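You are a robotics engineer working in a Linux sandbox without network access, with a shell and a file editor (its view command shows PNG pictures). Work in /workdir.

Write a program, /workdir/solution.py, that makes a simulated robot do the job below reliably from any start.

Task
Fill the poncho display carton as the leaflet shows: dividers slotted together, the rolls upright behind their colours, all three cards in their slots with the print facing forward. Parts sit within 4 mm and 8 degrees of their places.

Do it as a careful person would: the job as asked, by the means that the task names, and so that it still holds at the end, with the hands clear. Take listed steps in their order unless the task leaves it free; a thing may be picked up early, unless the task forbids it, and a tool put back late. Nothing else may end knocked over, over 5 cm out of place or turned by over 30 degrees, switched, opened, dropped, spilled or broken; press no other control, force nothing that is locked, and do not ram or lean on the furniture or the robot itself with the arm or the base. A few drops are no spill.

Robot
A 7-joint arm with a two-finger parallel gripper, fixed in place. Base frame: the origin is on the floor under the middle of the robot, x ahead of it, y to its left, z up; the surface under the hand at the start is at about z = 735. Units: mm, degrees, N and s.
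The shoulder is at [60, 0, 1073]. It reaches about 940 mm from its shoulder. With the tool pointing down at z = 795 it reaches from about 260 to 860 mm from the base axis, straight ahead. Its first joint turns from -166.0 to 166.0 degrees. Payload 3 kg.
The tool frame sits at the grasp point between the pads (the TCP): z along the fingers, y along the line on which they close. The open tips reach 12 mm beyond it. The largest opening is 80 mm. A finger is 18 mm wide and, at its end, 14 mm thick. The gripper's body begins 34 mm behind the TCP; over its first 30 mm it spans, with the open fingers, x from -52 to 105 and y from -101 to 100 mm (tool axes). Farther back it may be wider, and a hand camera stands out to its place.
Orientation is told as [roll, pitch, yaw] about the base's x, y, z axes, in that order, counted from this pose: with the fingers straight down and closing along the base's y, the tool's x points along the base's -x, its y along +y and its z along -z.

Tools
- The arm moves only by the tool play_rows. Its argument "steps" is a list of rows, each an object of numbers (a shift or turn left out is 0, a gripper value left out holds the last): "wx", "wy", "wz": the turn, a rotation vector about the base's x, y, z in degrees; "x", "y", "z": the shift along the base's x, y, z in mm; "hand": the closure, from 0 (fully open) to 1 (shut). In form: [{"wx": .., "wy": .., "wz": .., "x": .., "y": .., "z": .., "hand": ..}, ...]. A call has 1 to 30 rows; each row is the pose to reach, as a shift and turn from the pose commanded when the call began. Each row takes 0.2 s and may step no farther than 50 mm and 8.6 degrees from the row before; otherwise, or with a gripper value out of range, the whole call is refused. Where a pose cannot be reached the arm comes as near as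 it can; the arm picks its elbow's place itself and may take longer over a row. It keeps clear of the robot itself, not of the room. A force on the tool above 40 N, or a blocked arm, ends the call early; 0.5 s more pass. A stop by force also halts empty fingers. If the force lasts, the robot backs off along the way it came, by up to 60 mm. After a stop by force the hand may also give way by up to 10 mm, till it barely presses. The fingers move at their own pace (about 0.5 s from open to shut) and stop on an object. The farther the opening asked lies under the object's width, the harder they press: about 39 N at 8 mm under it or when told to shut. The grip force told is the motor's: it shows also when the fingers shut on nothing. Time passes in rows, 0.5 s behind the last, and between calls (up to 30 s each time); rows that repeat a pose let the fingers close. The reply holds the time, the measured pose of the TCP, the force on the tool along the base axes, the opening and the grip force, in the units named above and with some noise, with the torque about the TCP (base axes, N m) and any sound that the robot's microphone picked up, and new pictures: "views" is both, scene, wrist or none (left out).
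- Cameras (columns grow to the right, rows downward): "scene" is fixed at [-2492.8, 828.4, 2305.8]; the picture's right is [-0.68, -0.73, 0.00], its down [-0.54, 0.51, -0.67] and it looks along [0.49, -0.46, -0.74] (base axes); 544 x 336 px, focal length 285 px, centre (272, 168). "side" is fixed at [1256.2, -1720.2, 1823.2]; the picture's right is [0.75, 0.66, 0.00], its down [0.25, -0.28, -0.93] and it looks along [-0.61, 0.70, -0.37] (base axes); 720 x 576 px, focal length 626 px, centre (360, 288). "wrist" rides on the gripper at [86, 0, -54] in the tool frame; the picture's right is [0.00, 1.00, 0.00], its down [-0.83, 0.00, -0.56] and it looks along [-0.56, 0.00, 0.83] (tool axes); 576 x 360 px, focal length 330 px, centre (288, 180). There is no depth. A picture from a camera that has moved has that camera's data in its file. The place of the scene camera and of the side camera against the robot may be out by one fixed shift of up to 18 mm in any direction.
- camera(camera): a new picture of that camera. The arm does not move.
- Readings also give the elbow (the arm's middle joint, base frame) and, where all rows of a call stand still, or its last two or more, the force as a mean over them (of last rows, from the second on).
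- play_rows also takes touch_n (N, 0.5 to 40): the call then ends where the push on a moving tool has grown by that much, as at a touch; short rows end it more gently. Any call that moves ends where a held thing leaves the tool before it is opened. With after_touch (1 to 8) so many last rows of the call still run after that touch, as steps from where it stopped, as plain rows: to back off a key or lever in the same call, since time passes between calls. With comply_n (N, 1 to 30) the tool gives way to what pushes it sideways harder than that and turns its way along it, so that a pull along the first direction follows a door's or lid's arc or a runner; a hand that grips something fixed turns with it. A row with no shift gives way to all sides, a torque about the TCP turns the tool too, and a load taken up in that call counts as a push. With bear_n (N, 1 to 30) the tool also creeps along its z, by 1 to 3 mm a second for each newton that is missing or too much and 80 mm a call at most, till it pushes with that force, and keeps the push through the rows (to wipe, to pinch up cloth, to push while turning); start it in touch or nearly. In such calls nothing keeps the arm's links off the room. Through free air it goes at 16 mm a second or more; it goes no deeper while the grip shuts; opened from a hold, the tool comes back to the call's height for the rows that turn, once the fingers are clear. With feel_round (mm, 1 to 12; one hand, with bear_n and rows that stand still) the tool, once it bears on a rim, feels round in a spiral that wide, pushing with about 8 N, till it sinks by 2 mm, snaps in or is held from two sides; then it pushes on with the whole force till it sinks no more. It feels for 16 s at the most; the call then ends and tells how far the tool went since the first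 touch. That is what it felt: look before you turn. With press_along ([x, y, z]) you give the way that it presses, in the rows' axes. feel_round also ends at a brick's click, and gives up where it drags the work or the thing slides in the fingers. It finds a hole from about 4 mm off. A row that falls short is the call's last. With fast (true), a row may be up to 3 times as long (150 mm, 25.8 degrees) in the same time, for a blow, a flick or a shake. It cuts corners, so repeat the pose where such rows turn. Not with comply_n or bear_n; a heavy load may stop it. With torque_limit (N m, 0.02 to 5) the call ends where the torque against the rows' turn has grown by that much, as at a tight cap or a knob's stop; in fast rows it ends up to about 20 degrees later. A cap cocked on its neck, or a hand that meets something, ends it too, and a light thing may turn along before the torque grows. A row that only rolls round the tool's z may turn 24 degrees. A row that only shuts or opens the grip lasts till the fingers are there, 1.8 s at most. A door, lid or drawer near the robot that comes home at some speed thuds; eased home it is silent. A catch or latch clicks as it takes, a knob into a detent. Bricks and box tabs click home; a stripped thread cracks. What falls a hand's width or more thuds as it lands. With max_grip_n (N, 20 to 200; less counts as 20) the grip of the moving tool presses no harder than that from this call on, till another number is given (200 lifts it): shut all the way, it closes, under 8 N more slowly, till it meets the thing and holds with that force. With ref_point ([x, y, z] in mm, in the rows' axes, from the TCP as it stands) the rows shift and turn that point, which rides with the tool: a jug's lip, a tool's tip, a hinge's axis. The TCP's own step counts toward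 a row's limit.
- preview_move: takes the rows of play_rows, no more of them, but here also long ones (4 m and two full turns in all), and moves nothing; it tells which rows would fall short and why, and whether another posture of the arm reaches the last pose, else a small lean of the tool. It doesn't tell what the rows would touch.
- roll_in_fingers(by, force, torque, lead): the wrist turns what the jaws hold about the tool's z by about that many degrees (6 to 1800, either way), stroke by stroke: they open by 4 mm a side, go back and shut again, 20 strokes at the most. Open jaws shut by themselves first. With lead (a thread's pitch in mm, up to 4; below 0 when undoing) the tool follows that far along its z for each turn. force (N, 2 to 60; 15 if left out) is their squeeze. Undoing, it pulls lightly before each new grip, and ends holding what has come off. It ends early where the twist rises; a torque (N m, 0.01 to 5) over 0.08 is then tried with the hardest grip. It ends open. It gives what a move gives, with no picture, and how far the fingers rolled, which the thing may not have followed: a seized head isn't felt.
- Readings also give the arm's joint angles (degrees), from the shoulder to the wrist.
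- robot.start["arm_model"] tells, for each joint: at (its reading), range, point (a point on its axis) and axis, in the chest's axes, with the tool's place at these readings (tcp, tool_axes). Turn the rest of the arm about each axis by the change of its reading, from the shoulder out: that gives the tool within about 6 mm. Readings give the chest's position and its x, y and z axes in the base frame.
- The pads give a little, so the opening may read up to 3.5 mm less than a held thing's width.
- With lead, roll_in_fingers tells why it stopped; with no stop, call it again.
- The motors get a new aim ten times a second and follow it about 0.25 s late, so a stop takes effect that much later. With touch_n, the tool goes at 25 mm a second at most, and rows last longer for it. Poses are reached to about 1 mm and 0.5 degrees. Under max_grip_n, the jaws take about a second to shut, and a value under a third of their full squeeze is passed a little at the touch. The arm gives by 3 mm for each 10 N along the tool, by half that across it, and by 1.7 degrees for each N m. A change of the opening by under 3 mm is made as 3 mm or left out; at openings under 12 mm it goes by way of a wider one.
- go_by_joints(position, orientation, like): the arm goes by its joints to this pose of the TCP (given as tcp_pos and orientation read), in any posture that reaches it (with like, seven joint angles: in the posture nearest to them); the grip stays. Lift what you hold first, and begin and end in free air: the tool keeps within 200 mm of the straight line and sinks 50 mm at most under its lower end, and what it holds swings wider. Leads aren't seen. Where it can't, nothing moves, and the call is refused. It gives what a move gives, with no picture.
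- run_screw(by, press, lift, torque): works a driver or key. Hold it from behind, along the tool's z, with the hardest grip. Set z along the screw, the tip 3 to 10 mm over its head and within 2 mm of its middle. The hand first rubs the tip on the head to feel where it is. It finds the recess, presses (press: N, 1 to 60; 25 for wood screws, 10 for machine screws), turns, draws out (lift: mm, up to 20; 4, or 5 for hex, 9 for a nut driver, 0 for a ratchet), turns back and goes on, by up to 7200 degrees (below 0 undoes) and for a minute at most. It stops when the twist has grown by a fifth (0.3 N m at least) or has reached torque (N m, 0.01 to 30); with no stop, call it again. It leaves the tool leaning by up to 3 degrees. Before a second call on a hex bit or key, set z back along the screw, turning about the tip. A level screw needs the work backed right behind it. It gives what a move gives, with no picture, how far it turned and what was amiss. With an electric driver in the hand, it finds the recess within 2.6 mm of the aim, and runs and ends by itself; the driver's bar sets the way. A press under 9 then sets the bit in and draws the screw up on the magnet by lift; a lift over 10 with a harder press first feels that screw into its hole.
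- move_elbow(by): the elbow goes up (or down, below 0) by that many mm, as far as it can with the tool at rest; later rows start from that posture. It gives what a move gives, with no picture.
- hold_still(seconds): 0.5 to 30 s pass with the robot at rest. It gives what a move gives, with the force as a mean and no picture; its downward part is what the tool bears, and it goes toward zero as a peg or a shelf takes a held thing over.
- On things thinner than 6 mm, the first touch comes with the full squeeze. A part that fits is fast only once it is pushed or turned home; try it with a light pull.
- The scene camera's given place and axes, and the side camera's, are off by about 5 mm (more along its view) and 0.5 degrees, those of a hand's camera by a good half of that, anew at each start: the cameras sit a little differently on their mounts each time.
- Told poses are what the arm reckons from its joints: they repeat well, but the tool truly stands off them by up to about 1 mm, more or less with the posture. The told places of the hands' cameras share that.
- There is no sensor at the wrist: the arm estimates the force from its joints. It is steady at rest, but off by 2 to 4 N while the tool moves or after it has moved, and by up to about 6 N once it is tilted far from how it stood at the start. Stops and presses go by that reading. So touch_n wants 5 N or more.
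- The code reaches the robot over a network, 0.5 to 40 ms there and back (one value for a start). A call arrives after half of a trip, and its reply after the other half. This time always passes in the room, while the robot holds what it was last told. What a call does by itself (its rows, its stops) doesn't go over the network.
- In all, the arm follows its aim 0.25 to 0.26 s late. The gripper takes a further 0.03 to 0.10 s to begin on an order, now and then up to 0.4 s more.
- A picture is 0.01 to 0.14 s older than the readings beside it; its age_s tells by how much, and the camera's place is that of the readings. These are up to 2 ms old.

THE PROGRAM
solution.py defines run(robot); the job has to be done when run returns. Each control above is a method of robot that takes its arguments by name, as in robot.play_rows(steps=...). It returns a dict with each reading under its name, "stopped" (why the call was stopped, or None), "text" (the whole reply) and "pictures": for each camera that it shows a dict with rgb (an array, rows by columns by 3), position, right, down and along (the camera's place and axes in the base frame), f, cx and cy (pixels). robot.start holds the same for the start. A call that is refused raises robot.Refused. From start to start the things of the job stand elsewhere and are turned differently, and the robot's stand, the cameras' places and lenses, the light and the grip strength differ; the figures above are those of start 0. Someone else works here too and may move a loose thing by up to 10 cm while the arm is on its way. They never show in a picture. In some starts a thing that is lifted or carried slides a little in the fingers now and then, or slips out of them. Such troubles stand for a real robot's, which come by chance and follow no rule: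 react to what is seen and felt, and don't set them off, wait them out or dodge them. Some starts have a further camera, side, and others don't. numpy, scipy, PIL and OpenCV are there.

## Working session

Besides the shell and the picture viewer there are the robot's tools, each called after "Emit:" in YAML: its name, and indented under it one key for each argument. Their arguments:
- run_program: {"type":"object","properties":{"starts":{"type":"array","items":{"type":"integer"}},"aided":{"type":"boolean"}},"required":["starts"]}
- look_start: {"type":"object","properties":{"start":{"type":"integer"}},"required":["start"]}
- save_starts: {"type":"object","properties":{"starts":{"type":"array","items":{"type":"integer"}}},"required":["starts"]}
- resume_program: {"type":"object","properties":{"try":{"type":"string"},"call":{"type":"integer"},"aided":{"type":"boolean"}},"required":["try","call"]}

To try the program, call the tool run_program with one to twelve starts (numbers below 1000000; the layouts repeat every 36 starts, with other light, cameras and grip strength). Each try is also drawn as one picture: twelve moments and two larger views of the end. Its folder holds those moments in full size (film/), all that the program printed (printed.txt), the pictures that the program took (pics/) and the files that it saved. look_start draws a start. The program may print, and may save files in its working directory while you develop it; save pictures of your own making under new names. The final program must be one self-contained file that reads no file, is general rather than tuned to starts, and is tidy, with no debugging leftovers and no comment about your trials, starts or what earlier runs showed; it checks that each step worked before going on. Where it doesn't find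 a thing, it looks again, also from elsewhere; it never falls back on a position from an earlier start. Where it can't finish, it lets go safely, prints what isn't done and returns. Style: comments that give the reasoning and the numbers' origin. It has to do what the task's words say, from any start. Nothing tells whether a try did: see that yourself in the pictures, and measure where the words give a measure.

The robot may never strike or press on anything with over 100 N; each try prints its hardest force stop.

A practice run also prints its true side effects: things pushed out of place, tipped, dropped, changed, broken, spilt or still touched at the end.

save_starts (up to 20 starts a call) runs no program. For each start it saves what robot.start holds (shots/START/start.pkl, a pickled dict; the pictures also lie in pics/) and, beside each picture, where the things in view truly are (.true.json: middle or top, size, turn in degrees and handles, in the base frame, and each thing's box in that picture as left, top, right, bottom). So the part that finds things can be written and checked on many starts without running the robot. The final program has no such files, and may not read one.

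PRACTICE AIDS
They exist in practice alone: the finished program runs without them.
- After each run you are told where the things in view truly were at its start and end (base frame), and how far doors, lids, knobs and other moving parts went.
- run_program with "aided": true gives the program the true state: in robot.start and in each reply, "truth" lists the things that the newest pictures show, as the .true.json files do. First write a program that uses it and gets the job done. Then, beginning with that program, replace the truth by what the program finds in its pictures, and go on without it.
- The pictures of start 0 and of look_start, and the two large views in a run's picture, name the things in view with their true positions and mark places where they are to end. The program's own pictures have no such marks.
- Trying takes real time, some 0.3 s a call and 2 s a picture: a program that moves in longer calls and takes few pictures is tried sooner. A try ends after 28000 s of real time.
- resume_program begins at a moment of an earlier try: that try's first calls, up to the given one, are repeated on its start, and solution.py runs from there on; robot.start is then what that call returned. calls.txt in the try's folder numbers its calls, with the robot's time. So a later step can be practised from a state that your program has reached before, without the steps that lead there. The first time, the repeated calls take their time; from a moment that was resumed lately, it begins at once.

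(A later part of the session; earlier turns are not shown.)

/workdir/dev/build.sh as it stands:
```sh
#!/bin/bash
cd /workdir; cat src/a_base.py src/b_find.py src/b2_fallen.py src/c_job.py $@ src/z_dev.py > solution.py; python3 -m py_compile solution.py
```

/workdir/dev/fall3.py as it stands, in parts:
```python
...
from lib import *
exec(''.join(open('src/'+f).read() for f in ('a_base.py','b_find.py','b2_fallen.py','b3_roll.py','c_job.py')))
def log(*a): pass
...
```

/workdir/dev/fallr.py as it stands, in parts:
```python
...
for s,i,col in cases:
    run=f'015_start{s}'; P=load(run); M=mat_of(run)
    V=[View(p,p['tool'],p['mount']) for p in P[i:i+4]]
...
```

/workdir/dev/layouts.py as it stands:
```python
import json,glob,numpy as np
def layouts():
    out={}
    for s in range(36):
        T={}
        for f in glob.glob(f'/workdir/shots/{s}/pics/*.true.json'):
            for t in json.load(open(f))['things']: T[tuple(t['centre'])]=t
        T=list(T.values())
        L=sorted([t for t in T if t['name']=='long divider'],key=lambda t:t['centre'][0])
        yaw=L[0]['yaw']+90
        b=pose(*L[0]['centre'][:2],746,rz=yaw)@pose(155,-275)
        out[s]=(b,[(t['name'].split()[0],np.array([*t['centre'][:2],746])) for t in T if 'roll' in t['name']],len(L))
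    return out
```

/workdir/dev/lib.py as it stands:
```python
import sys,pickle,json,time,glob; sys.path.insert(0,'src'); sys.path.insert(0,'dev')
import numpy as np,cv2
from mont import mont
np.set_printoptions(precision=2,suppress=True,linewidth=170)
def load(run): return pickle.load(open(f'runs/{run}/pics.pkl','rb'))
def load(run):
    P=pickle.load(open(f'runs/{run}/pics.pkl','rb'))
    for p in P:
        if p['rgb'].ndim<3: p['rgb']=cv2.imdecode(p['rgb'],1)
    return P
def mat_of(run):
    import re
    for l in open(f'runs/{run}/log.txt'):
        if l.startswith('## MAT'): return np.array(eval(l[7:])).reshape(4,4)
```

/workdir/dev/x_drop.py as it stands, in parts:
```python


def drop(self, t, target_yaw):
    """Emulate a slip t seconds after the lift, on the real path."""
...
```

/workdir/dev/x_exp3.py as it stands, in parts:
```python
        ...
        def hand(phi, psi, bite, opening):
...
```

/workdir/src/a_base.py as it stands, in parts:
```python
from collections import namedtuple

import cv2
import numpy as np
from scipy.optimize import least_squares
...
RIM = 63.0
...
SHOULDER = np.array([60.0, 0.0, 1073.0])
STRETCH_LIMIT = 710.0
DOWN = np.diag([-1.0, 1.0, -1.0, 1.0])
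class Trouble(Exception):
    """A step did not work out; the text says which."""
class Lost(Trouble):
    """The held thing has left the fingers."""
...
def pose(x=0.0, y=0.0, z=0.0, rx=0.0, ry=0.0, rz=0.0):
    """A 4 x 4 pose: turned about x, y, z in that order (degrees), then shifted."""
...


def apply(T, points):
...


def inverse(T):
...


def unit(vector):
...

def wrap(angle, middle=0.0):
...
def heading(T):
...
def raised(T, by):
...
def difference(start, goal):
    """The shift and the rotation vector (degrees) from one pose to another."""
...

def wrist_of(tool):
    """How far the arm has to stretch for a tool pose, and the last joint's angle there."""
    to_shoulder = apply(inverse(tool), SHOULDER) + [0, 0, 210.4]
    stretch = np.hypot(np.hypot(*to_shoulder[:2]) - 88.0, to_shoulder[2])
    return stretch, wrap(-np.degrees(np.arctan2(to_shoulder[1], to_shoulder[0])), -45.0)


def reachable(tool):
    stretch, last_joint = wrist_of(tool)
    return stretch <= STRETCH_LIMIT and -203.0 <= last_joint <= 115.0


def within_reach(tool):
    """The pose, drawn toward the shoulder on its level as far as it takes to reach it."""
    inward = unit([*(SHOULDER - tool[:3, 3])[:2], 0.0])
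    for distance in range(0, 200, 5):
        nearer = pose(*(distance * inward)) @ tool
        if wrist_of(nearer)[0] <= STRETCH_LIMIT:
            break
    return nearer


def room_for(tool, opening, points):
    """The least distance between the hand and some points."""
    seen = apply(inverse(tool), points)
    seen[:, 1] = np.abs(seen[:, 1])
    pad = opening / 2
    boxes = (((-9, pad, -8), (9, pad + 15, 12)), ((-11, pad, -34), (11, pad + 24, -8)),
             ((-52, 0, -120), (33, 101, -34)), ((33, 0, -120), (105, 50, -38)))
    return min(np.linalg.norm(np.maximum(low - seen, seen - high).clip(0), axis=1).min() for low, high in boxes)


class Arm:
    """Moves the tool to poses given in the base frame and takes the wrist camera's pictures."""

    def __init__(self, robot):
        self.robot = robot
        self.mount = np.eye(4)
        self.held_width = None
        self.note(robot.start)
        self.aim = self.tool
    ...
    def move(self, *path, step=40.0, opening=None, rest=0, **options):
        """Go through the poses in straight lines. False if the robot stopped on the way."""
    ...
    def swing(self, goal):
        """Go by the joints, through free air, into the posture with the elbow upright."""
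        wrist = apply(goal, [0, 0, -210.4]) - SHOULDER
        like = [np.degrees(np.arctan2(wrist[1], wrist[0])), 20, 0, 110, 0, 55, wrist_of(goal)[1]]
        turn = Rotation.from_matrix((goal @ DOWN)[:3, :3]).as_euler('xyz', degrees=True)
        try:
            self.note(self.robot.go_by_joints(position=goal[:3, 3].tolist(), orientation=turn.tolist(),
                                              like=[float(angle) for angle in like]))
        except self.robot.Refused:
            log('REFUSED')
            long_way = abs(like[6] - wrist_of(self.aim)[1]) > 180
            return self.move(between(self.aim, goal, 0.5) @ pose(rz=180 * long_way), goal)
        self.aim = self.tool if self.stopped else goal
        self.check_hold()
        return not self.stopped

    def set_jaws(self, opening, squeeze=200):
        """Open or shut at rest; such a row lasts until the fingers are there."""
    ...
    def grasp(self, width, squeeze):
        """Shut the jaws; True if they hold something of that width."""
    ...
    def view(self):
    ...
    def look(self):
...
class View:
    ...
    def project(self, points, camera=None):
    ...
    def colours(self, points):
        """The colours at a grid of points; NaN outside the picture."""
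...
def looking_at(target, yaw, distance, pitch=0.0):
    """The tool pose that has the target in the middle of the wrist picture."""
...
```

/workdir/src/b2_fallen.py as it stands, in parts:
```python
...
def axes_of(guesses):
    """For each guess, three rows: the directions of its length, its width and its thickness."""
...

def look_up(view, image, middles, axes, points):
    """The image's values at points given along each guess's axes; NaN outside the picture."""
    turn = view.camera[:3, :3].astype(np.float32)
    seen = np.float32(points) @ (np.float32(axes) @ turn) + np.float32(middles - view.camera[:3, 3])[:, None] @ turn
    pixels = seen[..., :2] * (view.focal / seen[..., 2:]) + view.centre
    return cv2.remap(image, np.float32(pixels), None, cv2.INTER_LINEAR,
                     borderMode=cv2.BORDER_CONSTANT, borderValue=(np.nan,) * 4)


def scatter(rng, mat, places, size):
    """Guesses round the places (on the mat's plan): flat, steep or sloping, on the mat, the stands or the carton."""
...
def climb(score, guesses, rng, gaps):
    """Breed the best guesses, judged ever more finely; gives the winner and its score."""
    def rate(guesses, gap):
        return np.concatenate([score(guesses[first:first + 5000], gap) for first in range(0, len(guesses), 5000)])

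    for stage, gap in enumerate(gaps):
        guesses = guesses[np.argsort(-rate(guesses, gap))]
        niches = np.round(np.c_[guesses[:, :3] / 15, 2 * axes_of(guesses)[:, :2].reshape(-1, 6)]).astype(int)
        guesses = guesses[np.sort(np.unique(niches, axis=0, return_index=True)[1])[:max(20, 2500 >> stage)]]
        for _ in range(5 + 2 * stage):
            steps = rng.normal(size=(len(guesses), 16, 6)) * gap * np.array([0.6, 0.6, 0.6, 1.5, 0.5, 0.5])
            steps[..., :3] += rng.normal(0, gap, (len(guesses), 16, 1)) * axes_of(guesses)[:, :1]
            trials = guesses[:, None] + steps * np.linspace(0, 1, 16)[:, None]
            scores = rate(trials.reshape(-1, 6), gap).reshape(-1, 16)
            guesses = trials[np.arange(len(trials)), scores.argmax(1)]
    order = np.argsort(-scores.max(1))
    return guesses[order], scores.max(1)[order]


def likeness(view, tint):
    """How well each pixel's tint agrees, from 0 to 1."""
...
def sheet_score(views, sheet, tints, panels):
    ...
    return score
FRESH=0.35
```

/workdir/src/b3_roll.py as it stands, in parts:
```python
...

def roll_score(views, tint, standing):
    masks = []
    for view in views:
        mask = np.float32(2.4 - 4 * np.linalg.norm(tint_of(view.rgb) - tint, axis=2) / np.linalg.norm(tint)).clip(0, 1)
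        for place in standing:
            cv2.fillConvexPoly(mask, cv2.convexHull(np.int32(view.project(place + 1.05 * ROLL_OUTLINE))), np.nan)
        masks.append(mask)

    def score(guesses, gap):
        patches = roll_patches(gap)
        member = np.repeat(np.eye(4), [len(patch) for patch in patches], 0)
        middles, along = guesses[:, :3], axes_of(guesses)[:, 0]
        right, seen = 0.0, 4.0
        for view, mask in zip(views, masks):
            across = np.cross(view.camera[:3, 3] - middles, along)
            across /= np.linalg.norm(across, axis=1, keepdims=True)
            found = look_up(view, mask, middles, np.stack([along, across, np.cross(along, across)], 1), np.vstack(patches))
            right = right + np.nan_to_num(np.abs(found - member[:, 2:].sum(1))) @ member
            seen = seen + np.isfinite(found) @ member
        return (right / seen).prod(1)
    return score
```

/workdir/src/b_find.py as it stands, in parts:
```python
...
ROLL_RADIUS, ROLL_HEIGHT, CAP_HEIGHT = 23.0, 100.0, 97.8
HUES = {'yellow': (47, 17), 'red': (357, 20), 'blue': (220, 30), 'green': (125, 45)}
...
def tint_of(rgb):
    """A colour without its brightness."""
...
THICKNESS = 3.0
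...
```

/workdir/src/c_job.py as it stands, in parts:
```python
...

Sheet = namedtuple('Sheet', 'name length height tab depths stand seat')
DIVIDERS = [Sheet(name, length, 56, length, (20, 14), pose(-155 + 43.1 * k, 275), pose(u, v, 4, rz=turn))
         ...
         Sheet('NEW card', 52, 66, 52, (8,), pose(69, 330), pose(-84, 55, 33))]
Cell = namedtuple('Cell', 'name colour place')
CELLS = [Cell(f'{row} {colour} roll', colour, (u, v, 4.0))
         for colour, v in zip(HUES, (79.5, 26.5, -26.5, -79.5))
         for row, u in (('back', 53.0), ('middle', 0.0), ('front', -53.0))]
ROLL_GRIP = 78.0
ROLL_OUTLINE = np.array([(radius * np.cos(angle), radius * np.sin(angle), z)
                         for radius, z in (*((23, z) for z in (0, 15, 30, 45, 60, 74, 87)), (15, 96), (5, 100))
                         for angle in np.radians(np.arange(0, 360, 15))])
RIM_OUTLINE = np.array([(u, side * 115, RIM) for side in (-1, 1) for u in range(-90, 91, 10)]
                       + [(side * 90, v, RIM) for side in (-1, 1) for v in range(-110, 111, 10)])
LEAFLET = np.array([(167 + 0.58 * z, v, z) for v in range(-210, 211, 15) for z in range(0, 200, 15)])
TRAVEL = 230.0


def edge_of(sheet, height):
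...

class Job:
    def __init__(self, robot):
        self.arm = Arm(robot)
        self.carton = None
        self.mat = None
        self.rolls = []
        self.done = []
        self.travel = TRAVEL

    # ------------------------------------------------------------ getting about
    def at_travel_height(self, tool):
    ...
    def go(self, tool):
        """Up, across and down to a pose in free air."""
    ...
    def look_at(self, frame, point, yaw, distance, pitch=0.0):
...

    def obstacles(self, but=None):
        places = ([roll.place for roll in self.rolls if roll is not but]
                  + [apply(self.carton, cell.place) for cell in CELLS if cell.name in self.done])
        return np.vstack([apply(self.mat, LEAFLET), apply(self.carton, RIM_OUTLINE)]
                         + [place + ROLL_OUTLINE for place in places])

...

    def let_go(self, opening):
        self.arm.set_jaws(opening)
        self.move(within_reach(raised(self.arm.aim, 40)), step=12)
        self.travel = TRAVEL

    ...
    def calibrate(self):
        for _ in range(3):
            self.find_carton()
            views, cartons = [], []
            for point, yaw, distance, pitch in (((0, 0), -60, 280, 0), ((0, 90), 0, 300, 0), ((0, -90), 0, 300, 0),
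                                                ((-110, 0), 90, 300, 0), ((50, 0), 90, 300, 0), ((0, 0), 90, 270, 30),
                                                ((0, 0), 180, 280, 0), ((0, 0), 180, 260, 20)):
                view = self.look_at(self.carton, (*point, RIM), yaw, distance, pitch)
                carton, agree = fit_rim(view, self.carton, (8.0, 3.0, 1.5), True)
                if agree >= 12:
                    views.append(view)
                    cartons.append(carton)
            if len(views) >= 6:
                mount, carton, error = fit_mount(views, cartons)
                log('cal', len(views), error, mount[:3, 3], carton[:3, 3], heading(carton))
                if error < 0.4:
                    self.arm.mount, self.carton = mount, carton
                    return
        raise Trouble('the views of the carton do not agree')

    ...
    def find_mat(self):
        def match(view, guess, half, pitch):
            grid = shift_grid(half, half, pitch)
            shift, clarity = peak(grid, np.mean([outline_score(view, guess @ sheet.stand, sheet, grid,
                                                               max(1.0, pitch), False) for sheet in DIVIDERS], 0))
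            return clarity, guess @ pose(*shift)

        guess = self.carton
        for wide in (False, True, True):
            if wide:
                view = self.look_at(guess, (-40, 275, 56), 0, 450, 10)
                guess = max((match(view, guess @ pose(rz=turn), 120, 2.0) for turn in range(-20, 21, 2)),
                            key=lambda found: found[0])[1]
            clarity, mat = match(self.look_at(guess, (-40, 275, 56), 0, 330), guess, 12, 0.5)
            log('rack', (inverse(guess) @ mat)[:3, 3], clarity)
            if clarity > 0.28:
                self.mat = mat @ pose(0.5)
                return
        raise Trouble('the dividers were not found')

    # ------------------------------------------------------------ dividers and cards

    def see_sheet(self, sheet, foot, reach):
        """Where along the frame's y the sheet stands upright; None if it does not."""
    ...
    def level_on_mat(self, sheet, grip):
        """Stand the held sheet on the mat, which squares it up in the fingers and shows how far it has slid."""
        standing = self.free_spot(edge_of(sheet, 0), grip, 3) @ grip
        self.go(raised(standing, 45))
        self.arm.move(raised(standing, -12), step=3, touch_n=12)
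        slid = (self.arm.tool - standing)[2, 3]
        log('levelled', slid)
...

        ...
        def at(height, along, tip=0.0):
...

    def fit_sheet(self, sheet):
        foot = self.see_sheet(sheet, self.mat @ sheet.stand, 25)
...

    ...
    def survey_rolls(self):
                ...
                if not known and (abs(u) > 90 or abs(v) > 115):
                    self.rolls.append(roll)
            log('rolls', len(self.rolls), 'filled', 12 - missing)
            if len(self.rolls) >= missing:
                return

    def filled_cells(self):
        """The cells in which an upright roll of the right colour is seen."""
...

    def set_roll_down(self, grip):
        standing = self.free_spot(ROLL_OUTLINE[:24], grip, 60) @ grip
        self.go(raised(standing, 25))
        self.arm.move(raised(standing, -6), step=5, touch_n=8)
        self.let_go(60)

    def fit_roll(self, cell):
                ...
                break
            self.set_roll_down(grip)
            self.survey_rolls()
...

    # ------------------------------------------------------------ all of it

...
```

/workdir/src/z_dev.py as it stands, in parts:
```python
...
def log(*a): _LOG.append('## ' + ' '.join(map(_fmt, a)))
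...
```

View /tmp/m.png

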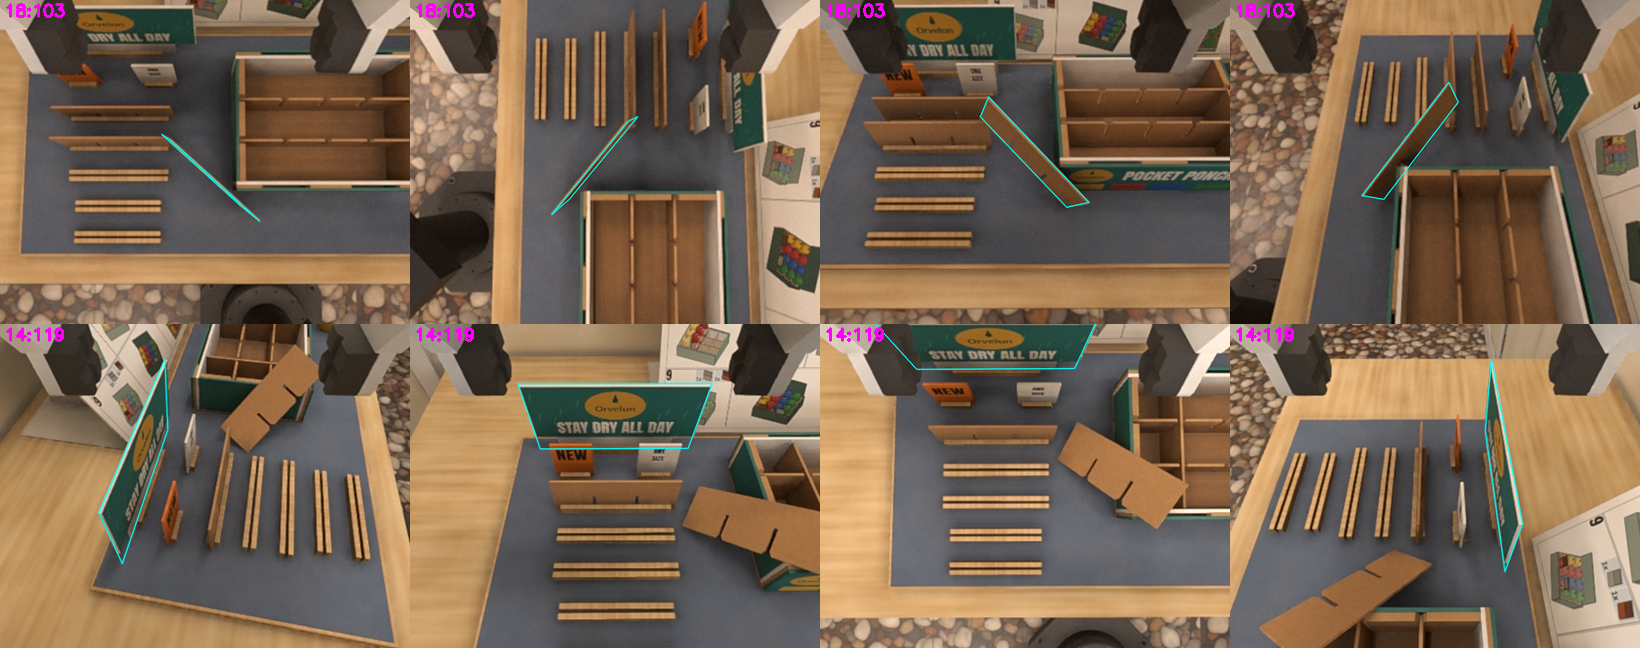

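```bash
cd /workdir; cp -r src /tmp/src_v5; python3 - <<'E'
s=open('src/a_base.py').read()
a=s.index('def wrist_of'); b=s.index('def within_reach')
s=s[:a]+'''def wrist_of(tool):
    """How far the arm has to stretch for a tool pose, and the angles of the last two joints there."""
    x, y, z = (SHOULDER - tool[:3, 3]) @ tool[:3, :3] + [0, 0, 210.4]
    aside = np.hypot(x, y) - 88.0
    stretch = np.hypot(aside, z)
    at_wrist = np.arccos(np.clip((392.8 ** 2 - 326.6 ** 2 + stretch ** 2) / (2 * 392.8 * stretch), -1, 1))
    return stretch, np.degrees(np.arctan2(aside, -z) - at_wrist) - 12.0, wrap(-np.degrees(np.arctan2(y, x)), -45.0)


def reachable(tool):
    stretch, sixth, seventh = wrist_of(tool)
    return stretch <= STRETCH_LIMIT and -3.0 <= sixth <= 170.0 and -203.0 <= seventh <= 115.0


'''+s[b:]
a=s.index('def room_for'); b=s.index('class Arm')
s=s[:a]+'''def room_for(tool, opening, points, ground=0.0):
    """The least distance from the hand to some points, or down to the level of the ground."""
    seen = apply(inverse(tool), points)
    seen[:, 1] = np.abs(seen[:, 1])
    pad = opening / 2
    boxes = np.array([((-9, pad, -8), (9, pad + 15, 12)), ((-11, pad, -34), (11, pad + 24, -8)),
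                      ((-52, 0, -120), (33, 101, -34)), ((33, 0, -120), (105, 50, -38)),
                      ((-55, 0, -270), (55, 55, -120))])
    lowest = tool[2, 3] + (boxes * (tool[2, 0], -abs(tool[2, 1]), tool[2, 2])).min(1).sum(1).min()
    return min(lowest - ground,
               *(np.linalg.norm(np.maximum(low - seen, seen - high).clip(0), axis=1).min() for low, high in boxes))


'''+s[b:]
s=s.replace("110, 0, 55, wrist_of(goal)[1]]","110, 0, 55, wrist_of(goal)[2]]").replace("wrist_of(self.aim)[1]","wrist_of(self.aim)[2]")
open('src/a_base.py','w').write(s)

s=open('src/b2_fallen.py').read()
s=s.replace("FRESH=0.35\n","").replace("FRESH","0.35")
s=s.replace('''    order = np.argsort(-scores.max(1))
    return guesses[order], scores.max(1)[order]''','''    return guesses[scores.max(1).argmax()], scores.max()''')
s+='''

def right_way_round(views, sheet, middle):
    """Of the four ways in which a sheet fits its outline, the foot frame whose holes and print are seen best."""
    def evidence(foot, view):
        sight = unit(apply(inverse(foot), view.camera[:3, 3]) - (0, 0, sheet.height / 2))[0]
        plain = np.median(np.log(view.colours(apply(foot, patch(sheet.tab / 2 - 4, 6, sheet.height - 4))) + 10), 0)

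        def oddness(points):
            return np.abs(np.log(view.colours(apply(foot, points)) + 10) - plain).mean(1).clip(0, 0.5).mean()

        holes = oddness(sheet.holes) if len(sheet.holes) else 0.0
        ink = oddness(sheet.ink) - 0.06 if len(sheet.ink) and sight < 0 else 0.0
        return np.nan_to_num(sight ** 2 * (holes + ink))

    feet = [middle @ pose(rx=over, rz=turn) @ pose(z=-sheet.height / 2) for over in (0, 180) for turn in (0, 180)]
    log('WAYS', np.array([sum(evidence(foot, view) for view in views) for foot in feet]))
    return max(feet, key=lambda foot: sum(evidence(foot, view) for view in views))
'''
s=s.replace('''def look_up(''','''def frame_of(guess):
    """The frame in a thing's middle: x through its thickness, y along its length, z along its width."""
    frame = pose(*guess[:3])
    frame[:3, :3] = axes_of(guess[None])[0][[2, 0, 1]].T
    return frame


def look_up(''')
r=open('src/b3_roll.py').read()
r=r.replace('''        mask = np.float32(2.4 - 4 * np.linalg.norm(tint_of(view.rgb) - tint, axis=2) / np.linalg.norm(tint)).clip(0, 1)
        for place in standing:
            cv2.fillConvexPoly(mask, cv2.convexHull(np.int32(view.project(place + 1.05 * ROLL_OUTLINE))), np.nan)''','''        mask = likeness(view, tint)
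        for outline in known:
            cv2.fillConvexPoly(mask, cv2.convexHull(np.int32(np.round(view.project(outline)))), np.nan)''').replace("tint, standing)","tint, known)")
open('src/b2_fallen.py','w').write(s+r)

s=open('src/c_job.py').read()
a=s.index("Sheet = namedtuple"); b=s.index("Cell = namedtuple")
s=s[:a]+'''def patch(half, low, high, middles=(0,), pitch=3.0):
    """A grid of points in a sheet's plane: from low to high, and `half` to each side of the middles."""
    return np.array([(0, middle + y, z) for middle in middles for y in np.linspace(-half, half, int(2 * half / pitch) + 1)
                     for z in np.linspace(low, high, int((high - low) / pitch) + 1)])


Sheet = namedtuple('Sheet', 'name length height tab depths stand rail seat holes ink')
LONG, SHORT = (221, 120, patch(1.5, 32, 52, (-53, 0, 53), 1.5)), (154, 140, patch(1.5, 4, 24, (-26.5, 26.5), 1.5))
DIVIDERS = [Sheet(name, length, 56, length, (20, 14), pose(-155 + 43.1 * k, 275), rail, pose(u, v, 4, rz=turn), holes, ())
            for k, (name, (length, rail, holes), u, v, turn) in enumerate((
                ('back long divider', LONG, 26.5, 0, 0), ('front long divider', LONG, -26.5, 0, 0),
                ('left short divider', SHORT, 0, 53, -90), ('middle short divider', SHORT, 0, 0, -90),
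                ('right short divider', SHORT, 0, -53, -90)))]
CARDS = [Sheet('header card', 220, 122, 160, (24, 18, 12), pose(116, 275), 120, pose(84, 0, 33),
               patch(10, 5, 25, (-95, 95)), patch(25, 85, 105)),
         Sheet('ONE SIZE card', 52, 66, 52, (8,), pose(69, 220), 40, pose(-84, -55, 33), (), patch(9, 42, 57)),
         Sheet('NEW card', 52, 66, 52, (8,), pose(69, 330), 40, pose(-84, 55, 33), (), patch(18, 42, 57))]
'''+s[b:]
s=s.replace("        self.rolls = []\n        self.done = []","        self.rolls = []\n        self.fallen = []\n        self.tints = {}\n        self.done = []")
a=s.index("    def obstacles"); b=s.index("    def let_go")
s=s[:a]+'''    def roll_outlines(self, but=None):
        places = ([roll.place for roll in self.rolls if roll is not but]
                  + [apply(self.carton, cell.place) for cell in CELLS if cell.name in self.done])
        return ([place + ROLL_OUTLINE for place in places]
                + [apply(foot, ROLL_OUTLINE) for foot in self.fallen if foot is not but])

    def obstacles(self, but=None):
        return np.vstack([apply(self.mat, LEAFLET), apply(self.carton, RIM_OUTLINE), *self.roll_outlines(but)])

    def panels(self, but=None):
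        """The carton's walls, the stands' rails and the sheets, each as foot frame, length and height."""
        panels = ([(self.carton @ pose(u), 230, RIM) for u in (-90, -79, 79, 90)]
                  + [(self.carton @ pose(0, v, rz=90), 180, RIM) for v in (-113, 113)])
        for sheet in DIVIDERS + CARDS:
            panels += [(self.mat @ sheet.stand @ pose(u), sheet.rail, RAIL) for u in (-8, 8)]
            if sheet is not but:
                foot = self.carton @ sheet.seat if sheet.name in self.done else self.mat @ sheet.stand
                panels.append((foot, sheet.length, sheet.height))
        return panels

    def clutter(self, but=None):
        """Points on all that a hand may meet when it comes in low."""
        return np.vstack([self.obstacles(but), *(apply(foot, patch(length / 2, height % 11, height, pitch=11))
                                                 for foot, length, height in self.panels(but))])

    def has_room(self, tool, opening, points, least=2.0):
        return reachable(tool) and room_for(tool, opening, points, self.mat[2, 3]) > least

    def free_spot(self, footprint, grip, opening, but=None):
        """A frame on the mat, near the robot, with room for a held thing and for the hand."""
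        clutter = self.clutter(but)
        on_plan = cKDTree(clutter[:, :2])
        places = [(u, v, turn) for u in range(-145, 110, 25) for v in range(-375, 200, 25) for turn in range(-180, 180, 30)]
        for u, v, turn in sorted(places, key=lambda p: np.linalg.norm(apply(self.mat, (*p[:2], 0))) + abs(p[2])):
            spot, on_mat = self.mat @ pose(u, v, rz=turn), apply(pose(u, v, rz=turn), footprint)
            if (-175 < on_mat[:, 0].min() and on_mat[:, 0].max() < 130 and on_mat[:, 1].min() > -400
                    and on_plan.query(apply(spot, footprint)[:, :2])[0].min() > 24
                    and self.has_room(spot @ grip, opening, clutter, 6) and reachable(raised(spot @ grip, 45))):
                return spot
        raise Trouble('there is no room on the mat')

'''+s[b:]
s=s.replace("TRAVEL = 230.0","TRAVEL = 230.0\nRAIL = 12.0")
s=s.replace('''            clarity, mat = match(self.look_at(guess, (-40, 275, 56), 0, 330), guess, 12, 0.5)''','''            view = self.look_at(guess, (-40, 275, 56), 0, 330)
            clarity, mat = match(view, guess, 12, 0.5)''')
s=s.replace('''                self.mat = mat @ pose(0.5)
''','''                self.mat = mat @ pose(0.5)
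                for sheet in DIVIDERS + CARDS:
                    face = apply(self.mat @ sheet.stand, patch(0.4 * sheet.length, 0.6 * sheet.height, 0.9 * sheet.height))
                    self.tints[sheet.name] = np.nanmedian(tint_of(view.colours(face)), 0)
''')
s=s.replace("standing = self.free_spot(edge_of(sheet, 0), grip, 3) @ grip","standing = self.free_spot(edge_of(sheet, 0), grip, 3, sheet) @ grip")
s=s.replace('''                    self.rolls.append(roll)
''','''                    self.rolls.append(roll)
                    self.tints.setdefault(roll.colour, roll.tint)
''')
s=s.replace('''    def set_roll_down(self, grip):
        standing = self.free_spot(ROLL_OUTLINE[:24], grip, 60) @ grip
        self.go(raised(standing, 25))
        self.arm.move(raised(standing, -6), step=5, touch_n=8)''','''    def set_roll_down(self, standing):
        self.go(raised(standing, 30))
        self.arm.move(raised(standing, -12), step=4, touch_n=9)
        log('set down', (self.arm.tool - standing)[2, 3])''')
s=s.replace("self.set_roll_down(grip)","self.set_roll_down(self.free_spot(ROLL_OUTLINE[:24], grip, 60) @ grip)")
a=s.index("    def fit_sheet"); b=s.index("        for _ in range(3):\n            high")
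s=s[:a]+"    def fit_sheet(self, sheet, foot):\n"+s[b:]
s=s[:s.index("    # ------------------------------------------------------------ all of it")]
open('src/c_job.py','w').write(s)
E
rm src/b3_roll.py src/exp1.py
cat > src/d_mend.py <<'E'
    # ------------------------------------------------------------ after a mishap

    def views_round(self, place):
        """Pictures of a place from all sides that the arm reaches."""
        self.arm.set_jaws(80)
        views = []
        for yaw, pitch in ((-80, 0), (0, 0), (0, 30), (90, 0), (180, 0)):
            tools = [self.at_travel_height(looking_at(place, heading(self.mat) + yaw + turn, 380, pitch))
                     for turn in (0, -20, 20, -40, 40)]
            tool = next(filter(reachable, tools), None)
            if tool is not None:
                self.go(tool)
                views.append(self.arm.look())
        return views

    def search(self, views, scoring, way, size, gaps):
        """The frame and the score of a thing that lies near a way (two points on the mat's plan).

        The pictures are added to, round the best guess, and the search is made again with all of them.
        """
        def best(*earlier):
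            def in_front_of_leaflet(guesses, gap):
                return score(guesses, gap) * (apply(inverse(self.mat), guesses[:, :3])[:, 0] < 150)

            score = scoring(views)
            places = np.linspace(*way, 250000) + self.rng.normal(0, 70, (250000, 2))
            guesses = np.vstack([scatter(self.rng, self.mat, places, np.array(size)), *earlier])
            return climb(in_front_of_leaflet, guesses, self.rng, gaps)

        guess, clarity = best()
        log('FIRST', apply(inverse(self.mat), guess[:3]), clarity)
        views += self.views_round(guess[:3])
        guess, clarity = best(guess + self.rng.normal(0, 3, (3000, 6)))
        log('FOUND', apply(inverse(self.mat), guess[:3]), *(axes_of(guess[None])[0, ::2] @ self.mat[:3, :3]), clarity)
        return frame_of(guess), clarity

    def find_fallen_sheet(self, sheet):
        tints = [self.tints[sheet.name]] + [self.tints['ONE SIZE card']] * ('card' in sheet.name)
        panels = np.array([apply(foot, np.array([(0, -1, 0), (0, 1, 0), (0, 1, 2), (0, -1, 2)]) * (0, length, height) / 2)
                           for foot, length, height in self.panels(sheet)])
        views = []
        for middle, last in ((170, 0), (-40, -250)):
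            views += self.views_round(apply(self.mat, (-40, middle, 20)))
            middle, clarity = self.search(views, lambda views: sheet_score(views, sheet, tints, panels),
                                          (sheet.stand[:2, 3], (-40, last)), (sheet.length, sheet.height),
                                          (10, 7, 5, 4, 3, 2.2, 1.6, 1.2))
            if clarity > 0.5:
                return right_way_round(views, sheet, middle)
        raise Trouble(f'the {sheet.name} was not found')

    def ways_to_stand(self, sheet):
        """The ways in which a sheet can go into its stand, with the regrips that each leaves to do."""
        for quarters in (0, 1, -1, 2):
            for turn in (0, 180):
                foot = (pose(z=(sheet.length if quarters % 2 else sheet.height) / 2, rx=90 * quarters, rz=turn)
                        @ pose(z=-sheet.height / 2))
                yield max(abs(quarters), turn > 0 and 'card' in sheet.name), foot

    def plan_rescue(self, sheet, foot):
        """The hand's poses and openings that pick a fallen sheet up, and then the tool's pose against its stand."""
        face, clutter = patch(sheet.length / 2, 0, sheet.height, pitch=4), self.clutter(sheet)
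        face = face[(np.abs(face[:, 1]) <= sheet.tab / 2) | (face[:, 2] >= 30)]
        rim = patch(sheet.length / 2 - 12, 12 + 30 * (sheet.tab < sheet.length), sheet.height - 12, pitch=14)
        rim = rim[((rim == rim.min(0)) | (rim == rim.max(0)))[:, 1:].any(1)]
        stand, options = self.mat @ sheet.stand, []
        for point, angle, side in product(rim, range(-180, 180, 15), (90, -90)):
            grip = pose(*point, rx=angle) @ pose(rz=side) @ DOWN
            if (foot @ grip)[2, 2] > 0.4 or room_for(grip, 20, face, -np.inf) < 5:
                continue
            for regrips, standing in self.ways_to_stand(sheet):
                tool = stand @ standing @ grip
                if tool[2, 2] < -0.2 and self.has_room(tool, 14, clutter, 3) and reachable(raised(tool, 45)):
                    options += [(40 * regrips + 20 * tool[2, 2] + abs(point[1]) / 10 + wedge + opening / 20,
                                 wedge, opening, grip, standing)
                                for wedge in (0, 15, 30, 45, 55) for opening in (16, 26, 50, 80)]
                    break
        for cost, wedge, opening, grip, standing in sorted(options, key=lambda option: option[0]):
            stages = scoop(foot, grip, face, wedge, opening)
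            entry = stages[0][0]
            if (all(reachable(tool) for tool, _ in stages) and reachable(raised(stages[-1][0], 40))
                    and room_for(entry, opening, apply(foot, face)) > 3
                    and all(self.has_room(tool, opening, clutter) for tool in (entry, entry @ pose(z=-30), stages[-1][0]))):
                log('RESCUE', cost, wedge, opening, grip[:3, 3], grip[:3, 2], standing[:3, 2], entry[:3, 2] @ self.mat[:3, :3])
                return stages, standing @ grip
        raise Trouble(f'the {sheet.name} lies where the fingers cannot get under it')

    def put_in_stand(self, sheet, grip):
        arm = self.arm
        for _ in range(3):
            grip = self.level_on_mat(sheet, grip)
            standing = self.mat @ sheet.stand @ grip
            self.go(raised(standing, 35))
            for across in (0.0, -1.0, 1.0, -2.0, 2.0):
                tool = pose(*(across * self.mat[:3, 0])) @ standing
                self.move(raised(tool, 18), step=8)
                arm.move(tool, step=3, touch_n=7)
                log('STAND', across, (arm.tool - tool)[2, 3])
                if (arm.tool - tool)[2, 3] < 5:
                    arm.set_jaws(14)
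                    self.move(arm.aim @ pose(z=-40), step=12)
                    return
        raise Trouble(f'the {sheet.name} does not go back into its stand')

    def restand(self, sheet):
        """Find a sheet that is not where it should be, and bring it back into its stand."""
        arm = self.arm
        for _ in range(6):
            foot = self.find_fallen_sheet(sheet)
            off = inverse(self.mat @ sheet.stand) @ foot
            log('OFF', off[:3, 3], off[0, 0], off[2, 2])
            if (np.all(np.abs(off[:3, 3]) < (5, 22, 4)) and off[2, 2] > 0.98
                    and (off[0, 0] > 0 or 'divider' in sheet.name)):
                return
            stages, grip = self.plan_rescue(sheet, foot)
            entry, opening = stages[0]
            arm.set_jaws(opening)
            self.go(within_reach(raised(entry @ pose(z=-40), 30)))
            self.move(entry @ pose(z=-40))
            arm.look()  # dev
            arm.move(entry, step=4, touch_n=8)
            log('ENTRY', difference(entry, arm.tool)[0])
            arm.look()  # dev
            for tool, opening in stages[1:]:
                self.move(tool, opening=opening)
            arm.look()  # dev
            if arm.grasp(THICKNESS, 40):
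                self.travel = TRAVEL + 90
                self.move(raised(arm.aim, 40), step=8)
                arm.look()  # dev
                self.put_in_stand(sheet, grip)
                self.travel = TRAVEL + 30
            else:
                log('SCOOP MISSED')
                self.let_go(22)

    def find_fallen_rolls(self):
        """Look for the rolls that stand neither on the mat nor in their cells."""
        self.fallen, views = [], []
        for colour in HUES:
            wanted = sum(cell.colour == colour and cell.name not in self.done for cell in CELLS)
            for _ in range(wanted - sum(roll.colour == colour for roll in self.rolls)):
                for v in (-280, -40) * (not views):
                    views += self.views_round(apply(self.mat, (-40, v, 20)))
                middle, clarity = self.search(views, lambda views: roll_score(views, self.tints[colour], self.roll_outlines()),
                                              ((-40, -380), (-40, 80)), (ROLL_HEIGHT, 0), (9, 7, 5, 4, 3, 2.2))
                if clarity > 0.13:
                    self.fallen.append(middle @ pose(rx=-90) @ pose(z=-ROLL_HEIGHT / 2))

    def plan_raising(self, foot):
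        """The tool's poses for taking a fallen roll and for standing it on the mat; None if it is hemmed in."""
        clutter = self.clutter(foot)
        for lean, height in product((0, 20, 35, 45, 55, 65, 75, 90), (ROLL_GRIP, 62, 45)):
            options = []
            for way, turn in product((-1, 1), range(0, 360, 10)):
                grip = pose(z=height, ry=way * lean) @ DOWN
                tool = foot @ pose(rz=turn) @ grip
                if (abs(tool[2, 1]) < 0.3 and tool[2, 2] < -0.6 and reachable(tool) and reachable(raised(tool, 60))
                        and room_for(grip, 50, ROLL_OUTLINE) > 1):
                    room = room_for(tool, 62, clutter, min(self.mat[2, 3], apply(foot, ROLL_OUTLINE)[:, 2].min()))
                    if room > 3:
                        options.append((min(room, 10) - 10 * abs(tool[2, 1]), tool, grip))
            if options:
                _, tool, grip = max(options, key=lambda option: option[0])
                log('RAISE', lean, height, _, tool[:3, 2] @ self.mat[:3, :3])
                with suppress(Trouble):
                    return tool, self.free_spot(ROLL_OUTLINE[:24], grip, 60, foot) @ grip
        return None

    def tidy_rolls(self):
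        """Take stock of the rolls and stand up those that have fallen, as far as there is room."""
        for _ in range(6):
            self.done += [name for name in self.filled_cells() if name not in self.done]
            self.survey_rolls()
            self.find_fallen_rolls()
            plan = next(filter(None, map(self.plan_raising, self.fallen)), None)
            if plan is None:
                return
            tool, standing = plan
            self.arm.set_jaws(62)
            self.go(raised(tool, 60))
            self.arm.look()  # dev
            self.arm.move(tool, step=6, touch_n=8)
            log('REACHED', difference(tool, self.arm.tool)[0])
            if self.arm.grasp(2 * ROLL_RADIUS, 25):
                self.travel = TRAVEL + 20
                self.move(raised(tool, 60), step=15)
                self.set_roll_down(standing)
            else:
                log('ROLL MISSED')
                self.let_go(62)

    # ------------------------------------------------------------ all of it

    def recover(self, trouble, opening):
        log('TROUBLE', trouble)
        self.mishaps += 1
        if self.arm.held_width or self.mishaps > 8:
            raise trouble
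        self.let_go(opening)

    def fit_sheets(self, sheets):
        for sheet in sheets:
            in_doubt = False
            while sheet.name not in self.done:
                try:
                    if in_doubt:
                        self.restand(sheet)
                    foot = self.see_sheet(sheet, self.mat @ sheet.stand, 25)
                    if foot is None:
                        raise Trouble(f'the {sheet.name} is not in its stand')
                    self.fit_sheet(sheet, foot)
                    self.done.append(sheet.name)
                except Trouble as trouble:
                    self.recover(trouble, 22)
                    in_doubt = in_doubt or not isinstance(trouble, Lost)

    def fit_rolls(self):
        in_doubt = False
        while any(cell.name not in self.done for cell in CELLS):
            try:
                if in_doubt:
                    self.tidy_rolls()
                    in_doubt = False
                    continue
                empty = [cell for cell in CELLS if cell.name not in self.done]
                cell = next((cell for cell in empty if any(roll.colour == cell.colour for roll in self.rolls)), empty[0])
                self.fit_roll(cell)
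                self.done.append(cell.name)
            except Trouble as trouble:
                self.recover(trouble, 60)
                in_doubt = True

    def do(self):
        self.calibrate()
        self.find_mat()
        self.survey_rolls()
        self.fit_sheets(DIVIDERS)
        self.fit_rolls()
        self.fit_sheets(CARDS)
        filled = self.filled_cells()
        cards = [card.name for card in CARDS if self.see_sheet(card, self.carton @ card.seat, 4) is not None]
        log('FINAL', len(filled), len(cards))
        self.look_at(self.carton, (0, 0, RIM), 0, 330)


def run(robot):
    Job(robot).do()
E
python3 - <<'E'
s=open('/workdir/src/c_job.py').read()
s=s.replace("        self.tints = {}\n","        self.tints = {}\n        self.rng = np.random.default_rng(0)\n        self.mishaps = 0\n")
s=s.replace('''class Job:''','''def scoop(foot, grip, face, wedge, opening):
    """The tool poses and openings that lead to a grip on a sheet whose underside is hard to get at.

    The hand comes in steeper than the sheet by the wedge angle. The lower finger passes under the near
    edge and swings it up about the far one, while the jaws close, until the sheet lies along the fingers.
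    """
    seen = apply(inverse(grip), face)
    near, far = seen[np.abs(seen[:, 0]) < 11, 2].min(), seen[:, 2].max()
    up = np.sign((foot @ grip)[2, 1])
    stages = []
    for part in np.linspace(0, 1, 9 if wedge else 2):
        width = opening + part * (12 - opening)
        aside = up * (width / 2 - 6) * (wedge > 0)
        stages.append((foot @ grip @ pose(z=far, rx=up * wedge * part) @ pose(z=near - far, rx=up * wedge * (1 - part))
                       @ pose(0, aside, -near), width))
    return stages


class Job:''')
open('/workdir/src/c_job.py','w').write(s)
s=open('/workdir/src/a_base.py').read()
s=s.replace("from collections import namedtuple\n","from collections import namedtuple\nfrom contextlib import suppress\nfrom itertools import product\n")
open('/workdir/src/a_base.py','w').write(s)
E
sed -i 's#src/c_job.py#src/c_job.py src/d_mend.py#' dev/build.sh; dev/build.sh; grep -n "room_for" src/c_job.py
```

```text
122:        return reachable(tool) and room_for(tool, opening, points, self.mat[2, 3]) > least
247:                    and all(room_for(tool, 3, obstacles) > 2 for tool in tools)
248:                    and room_for(grip, 20, edge_of(sheet, sheet.height)) > 3):
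292:        lowest = next((up for up in range(-6, 24) if room_for(raised(seated, up), 14, obstacles) > 2), 24)
387:                    room = room_for(tool, 60, obstacles)
```

```bash
cd /workdir; sed -i 's/def room_for(tool, opening, points, ground=0.0)/def room_for(tool, opening, points, ground=-np.inf)/' src/a_base.py; sed -i 's/room_for(grip, 20, face, -np.inf)/room_for(grip, 20, face)/' src/d_mend.py; cat dev/plan.py; cat > dev/resc.py <<'E'
import sys,time; sys.path.insert(0,'dev')
from lib import *
exec(''.join(open('src/'+f).read() for f in ('a_base.py','b_find.py','b2_fallen.py','c_job.py','d_mend.py')))
def log(*a): print('   ',*[round(x,1) if isinstance(x,float) else x for x in a])
ALL=DIVIDERS+CARDS
cases=[(111,0,(-115,177.5,36),(0.03,-1,-0.08),(0.99,0.05,-0.16)),(112,4,(-46.3,45.1,64.5),(0.91,0.42,0),(0,0,1)),(115,2,(-59.3,91.7,64.5),(.78,.62,0),(0,0,1)),
(119,3,(-32,130.9,51),(-.58,-.62,.53),(.01,-.66,-.75)),(100,3,(-22.2,278,40),(0,1,0),(1,0,0.01)),(101,1,(-47.8,58.8,72.6),(.02,.91,.4),(1,.01,-.06)),(103,2,(-74.3,145.5,56.3),(.61,.69,.39),(.75,-.66,0)),
(112,5,(115.3,277,28.7),(.06,1,0),(.64,-.03,.77)),(113,5,(93.8,275.4,42),(0,1,0),(.68,0,.74)),(115,5,(-65.9,215.6,46),(.9,.31,.3),(-.33,.03,.94)),(116,5,(55,198.5,81.7),(-.3,-.85,.43),(.85,-.04,.52)),(118,5,(72.4,208.4,72.9),(.04,-.98,.19),(.99,.06,.14)),(104,5,(74,273.8,57.8),(0,1,0),(.73,0,.68)),
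(117,1,(-141,273.4,13.5),(0,1,0),(0,0,1)),(113,4,(-88,144,1.5),(.97,.22,0),(0,0,1))]
for n,(s,k,c,y,x) in enumerate(cases):
    if len(sys.argv)>1 and str(n) not in sys.argv: continue
    M=mat_of(f'019_start{s}' if s>109 else f'015_start{s}')
    J=Job.__new__(Job); J.mat=J.carton=M; J.rolls=[];J.fallen=[]; J.done=[o.name for o in ALL[:k]]+([c.name for c in CELLS] if k>4 else [])
    x=unit(x); y=unit(np.array(y)-x*(x@y)); z=np.cross(x,y)
    if z[2]<0: y,z=-y,-z
    T=pose(*c); T[:3,:3]=np.c_[x,y,z]; sheet=ALL[k]
    for over in (0,180):
        t=time.time(); print(n,s,sheet.name,over,np.hypot(*M[:2,3]).round())
        try:
            st,g=J.plan_rescue(sheet,M@T@pose(rx=over)@pose(z=-sheet.height/2)); sp=J.free_spot(edge_of(sheet,0),g,3,sheet); print('    spot',(inverse(M)@sp)[:2,3],round(heading(inverse(M)@sp)),round(time.time()-t))
        except Trouble as e: print('   ',e,round(time.time()-t))
        if abs(x[2])<.6 or k>4: break
E
python3 dev/resc.py
```

```text
import sys,time; sys.path.insert(0,'dev')
LOG=[]
def log(*a): LOG.append(a)
for f in ('a_base','b_find','c_job'): exec(open(f'src/{f}.py').read())
exec(open('dev/layouts.py').read())
for s,(b,rolls,_) in layouts().items():
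    j=Job.__new__(Job); j.carton=j.mat=b; j.rolls=[Roll(c,p) for c,p in rolls]; j.done=[]; out=[]; t0=time.time()
    for sh in DIVIDERS+CARDS:
        if sh is CARDS[0]: j.rolls=[]; j.done=[c.name for c in CELLS]
        try:
            g,f,side=j.plan_grip(sh,b@sh.stand); a=LOG[-1][2:]
            o='' if a[0]==0 and a[3]==0 and a[1]==90 and a[4]==sh.depths[0] else f'{sh.name[:6]}{a}'
            if s in (0,19,7) and sh in (DIVIDERS[0],DIVIDERS[4],CARDS[0],CARDS[2]):
                sp=j.free_spot(edge_of(sh,0),g,3); o+=f' spot{(inverse(b)@sp)[:2,3].round()} room{room_for(sp@g,3,j.obstacles()):.0f}'
            if o: out.append(o)
        except Trouble as e: out.append(str(e))
    if out: print(s,*out,f'{time.time()-t0:.1f}s')
0 111 back long divider 0 667.0
    RESCUE -19.2 0 16 [ 0.  0. 44.] [ 0.  0. -1.] [0. 0. 1.] [-0.16  0.07 -0.98]
    spot [-145.  -50.] 0 0
1 112 right short divider 0 666.0
    RESCUE 88.2 55 80 [  0. -65.  12.] [0.   0.87 0.5 ] [0. 1. 0.] [ 0.33  0.47 -0.82]
    spot [-145.   -0.] 0 1
1 112 right short divider 180 666.0
    RESCUE 88.2 55 80 [ 0. 65. 44.] [ 0.   -0.87 -0.5 ] [ 0. -1.  0.] [ 0.33  0.47 -0.82]
    spot [-145.   -0.] 0 1
2 115 left short divider 0 716.0
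    RESCUE 16.1 30 50 [  0.   -36.11  44.  ] [ 0.  0. -1.] [0. 0. 1.] [ 0.54 -0.68 -0.5 ]
    spot [-145.   -0.] 0 1
2 115 left short divider 180 716.0
    RESCUE 72.4 30 80 [  0.   -36.11  12.  ] [0.   0.26 0.97] [0. 1. 0.] [ 0.35 -0.79 -0.5 ]
    spot [-145.   -0.] 0 2
3 119 middle short divider 0 665.0
    RESCUE 4.7 15 50 [  0. -65.  44.] [ 0.    0.26 -0.97] [0. 0. 1.] [-0.61  0.38 -0.69]
    spot [-145.  -25.] 0 0
3 119 middle short divider 180 665.0
    RESCUE 44.7 15 50 [ 0. 65. 12.] [ 0.   -0.97  0.26] [ 0. -1.  0.] [ 0.34  0.51 -0.79]
    spot [-145.   -0.] 0 1
4 100 middle short divider 0 566.0
    RESCUE -18.5 0 16 [ 0.   -7.22 44.  ] [ 0.  0. -1.] [0. 0. 1.] [ 0.01  0.   -1.  ]
    spot [-145.    0.] 0 0
5 101 front long divider 0 617.0
    RESCUE -19.2 0 16 [ 0.  0. 44.] [ 0.  0. -1.] [0. 0. 1.] [-0.06  0.4  -0.91]
    spot [-145.  -50.] 0 0
6 103 left short divider 0 567.0
    RESCUE -17.8 0 16 [ 0.    7.22 44.  ] [ 0.   -0.26 -0.97] [0. 0. 1.] [ 0.09  0.1  -0.99]
    spot [-145.   75.] 0 0
7 112 header card 0 666.0
    RESCUE -0.3 15 80 [  0.   0. 110.] [ 0.    0.26 -0.97] [0. 0. 1.] [ 0.56  0.21 -0.8 ]
    spot [-145.   -0.] 0 1
8 113 header card 0 664.0
    RESCUE -10.1 0 16 [  0. -84. 110.] [ 0.   -0.26 -0.97] [0. 0. 1.] [ 0.71 -0.26 -0.65]
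    spot [-145.    0.] 0 1
9 115 header card 0 716.0
    the header card lies where the fingers cannot get under it 1
10 116 header card 0 665.0
    RESCUE -16.4 0 16 [  0. -28. 110.] [ 0.  0. -1.] [0. 0. 1.] [ 0.43 -0.52 -0.74]
    spot [-145.   -0.] 0 0
11 118 header card 0 717.0
    RESCUE -3.5 0 16 [  0. -98. 110.] [ 0.    0.71 -0.71] [0. 0. 1.] [ 0.08  0.56 -0.82]
    spot [-145.    0.] 0 0
12 104 header card 0 618.0
    RESCUE -17.1 0 16 [  0.  14. 110.] [ 0.   -0.26 -0.97] [0. 0. 1.] [ 0.66 -0.26 -0.71]
    spot [-145.   50.] 0 1
13 117 front long divider 0 715.0
    the front long divider lies where the fingers cannot get under it 3
13 117 front long divider 180 715.0
    the front long divider lies where the fingers cannot get under it 3
14 113 right short divider 0 664.0
    the right short divider lies where the fingers cannot get under it 1
14 113 right short divider 180 664.0
    the right short divider lies where the fingers cannot get under it 1
```

```bash
cd /workdir; sed -i "s/for f in ('a_base','b_find','c_job')/for f in ('a_base','b_find','b2_fallen')/; s/^exec(open('dev\/layouts.py')/exec(open('src\/c_job.py').read()+open('src\/d_mend.py').read())\nexec(open('dev\/layouts.py')/; s/j.done=\[\]; out/j.done=[]; j.fallen=[]; out/; s/sp=j.free_spot(edge_of(sh,0),g,3)/sp=j.free_spot(edge_of(sh,0),g,3,sh)/" dev/plan.py; python3 dev/plan.py | cut -c1-330
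cat > dev/x_rec.py <<'E'


_take_sheet, _take_roll, _recover = Job.take_sheet, Job.take_roll, Job.recover
DROPS = {}


def take_sheet(self, sheet, foot):
    grip, side = _take_sheet(self, sheet, foot)
    if sheet.name in DROPS:
        log('DROPPING', sheet.name)
        drop(self, DROPS.pop(sheet.name), wrap(side + heading(sheet.seat), 45))
        raise Lost('forced drop')
    return grip, side


def take_roll(self, colour):
    grip, lean = _take_roll(self, colour)
    if DROPS.get(colour):
        log('DROPPING', colour)
        drop(self, DROPS[colour].pop(), 45)
        raise Lost('forced drop')
    return grip, lean


def recover(self, trouble, opening):
    if 'forced' in str(trouble): self.mishaps = 4
    _recover(self, trouble, opening)


Job.take_sheet, Job.take_roll, Job.recover = take_sheet, take_roll, recover


def begin(self):
    self.calibrate(); self.find_mat(); self.survey_rolls()
    log('MAT', list(map(float, self.mat.ravel())))
    return np.random.default_rng(int(self.arm.robot.start['pictures']['wrist']['rgb'].sum()))
E
cat > dev/x_a.py <<'E'


def do(self):
    rng = begin(self)
    if rng.random() < 0.5:
        for sheet in DIVIDERS[rng.integers(3):]: DROPS[sheet.name] = rng.uniform(4.3, 5.3)
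        self.fit_sheets(DIVIDERS)
    else:
        self.fit_sheets(DIVIDERS)
        for colour in HUES: DROPS[colour] = list(rng.uniform(3.0, 5.0, 1))
        self.fit_rolls()
    DROPS['header card'] = rng.uniform(1, 4.5)
    self.fit_sheets(CARDS[:1])
Job.do = do
E
dev/build.sh dev/x_drop.py dev/x_rec.py dev/x_a.py
```

```text
Traceback (most recent call last):
  File "/workdir/dev/plan.py", line 8, in <module>
    j=Job.__new__(Job); j.carton=j.mat=b; j.rolls=[Roll(c,p) for c,p in rolls]; j.done=[]; j.fallen=[]; out=[]; t0=time.time()
                                                   ~~~~^^^^^
TypeError: Roll.__new__() missing 1 required positional argument: 'tint'
```

```bash
cd /workdir; sed -i 's/Roll(c,p) for/Roll(c,p,0) for/' dev/plan.py; python3 dev/plan.py | cut -c1-300
```

```text
0  spot[-145.  -25.] room7  spot[-145.  -50.] room7  spot[-145.  -50.] room28  spot[-145. -175.] room21 0.1s
2 header(3, 90, -2.5, 24, 24) NEW ca(3, 90, -2.5, 0, 8) 0.0s
3 header(3, 90, -2.5, 24, 24) NEW ca(3, 90, -2.5, 0, 8) 0.0s
7  spot[-145.    0.] room7  spot[-145.    0.] room7 header(12, 90, -2.5, 90, 24) spot[-145.    0.] room29 NEW ca(15, 90, -2.5, 12, 8) spot[-145. -150.] room22 0.2s
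9 header(12, 90, -2.5, 90, 24) NEW ca(15, 90, -2.5, 12, 8) 0.1s
10 header(12, 90, -2.5, 90, 24) NEW ca(15, 90, -2.5, 12, 8) 0.1s
13 header(6, 90, -2.5, 66, 24) NEW ca(18, 90, -2.5, 6, 8) 0.1s
16 header(6, 90, -2.5, 60, 24) NEW ca(3, 90, -2.5, 0, 8) 0.1s
19  spot[-145.  -25.] room7  spot[-145.  -50.] room7 header(30, -90, -2.5, 96, 24) spot[-145.  -50.] room51 NEW ca(39, -90, -2.5, 12, 8) spot[-145. -100.] room14 0.3s
20 NEW ca(0, 90, 0.0, 6, 8) 0.0s
22 header(6, 90, -2.5, 66, 24) NEW ca(18, 90, -2.5, 6, 8) 0.1s
24 header(6, 90, -2.5, 66, 24) NEW ca(18, 90, -2.5, 6, 8) 0.1s
25 header(12, 90, -2.5, 90, 24) NEW ca(15, 90, -2.5, 12, 8) 0.1s
30 header(3, 90, -2.5, 24, 24) NEW ca(3, 90, -2.5, 0, 8) 0.0s
33 header(3, 90, -2.5, 24, 24) NEW ca(3, 90, -2.5, 0, 8) 0.0s
35 header(6, 90, -2.5, 24, 24) NEW ca(12, 90, -2.5, 0, 8) 0.0s
```

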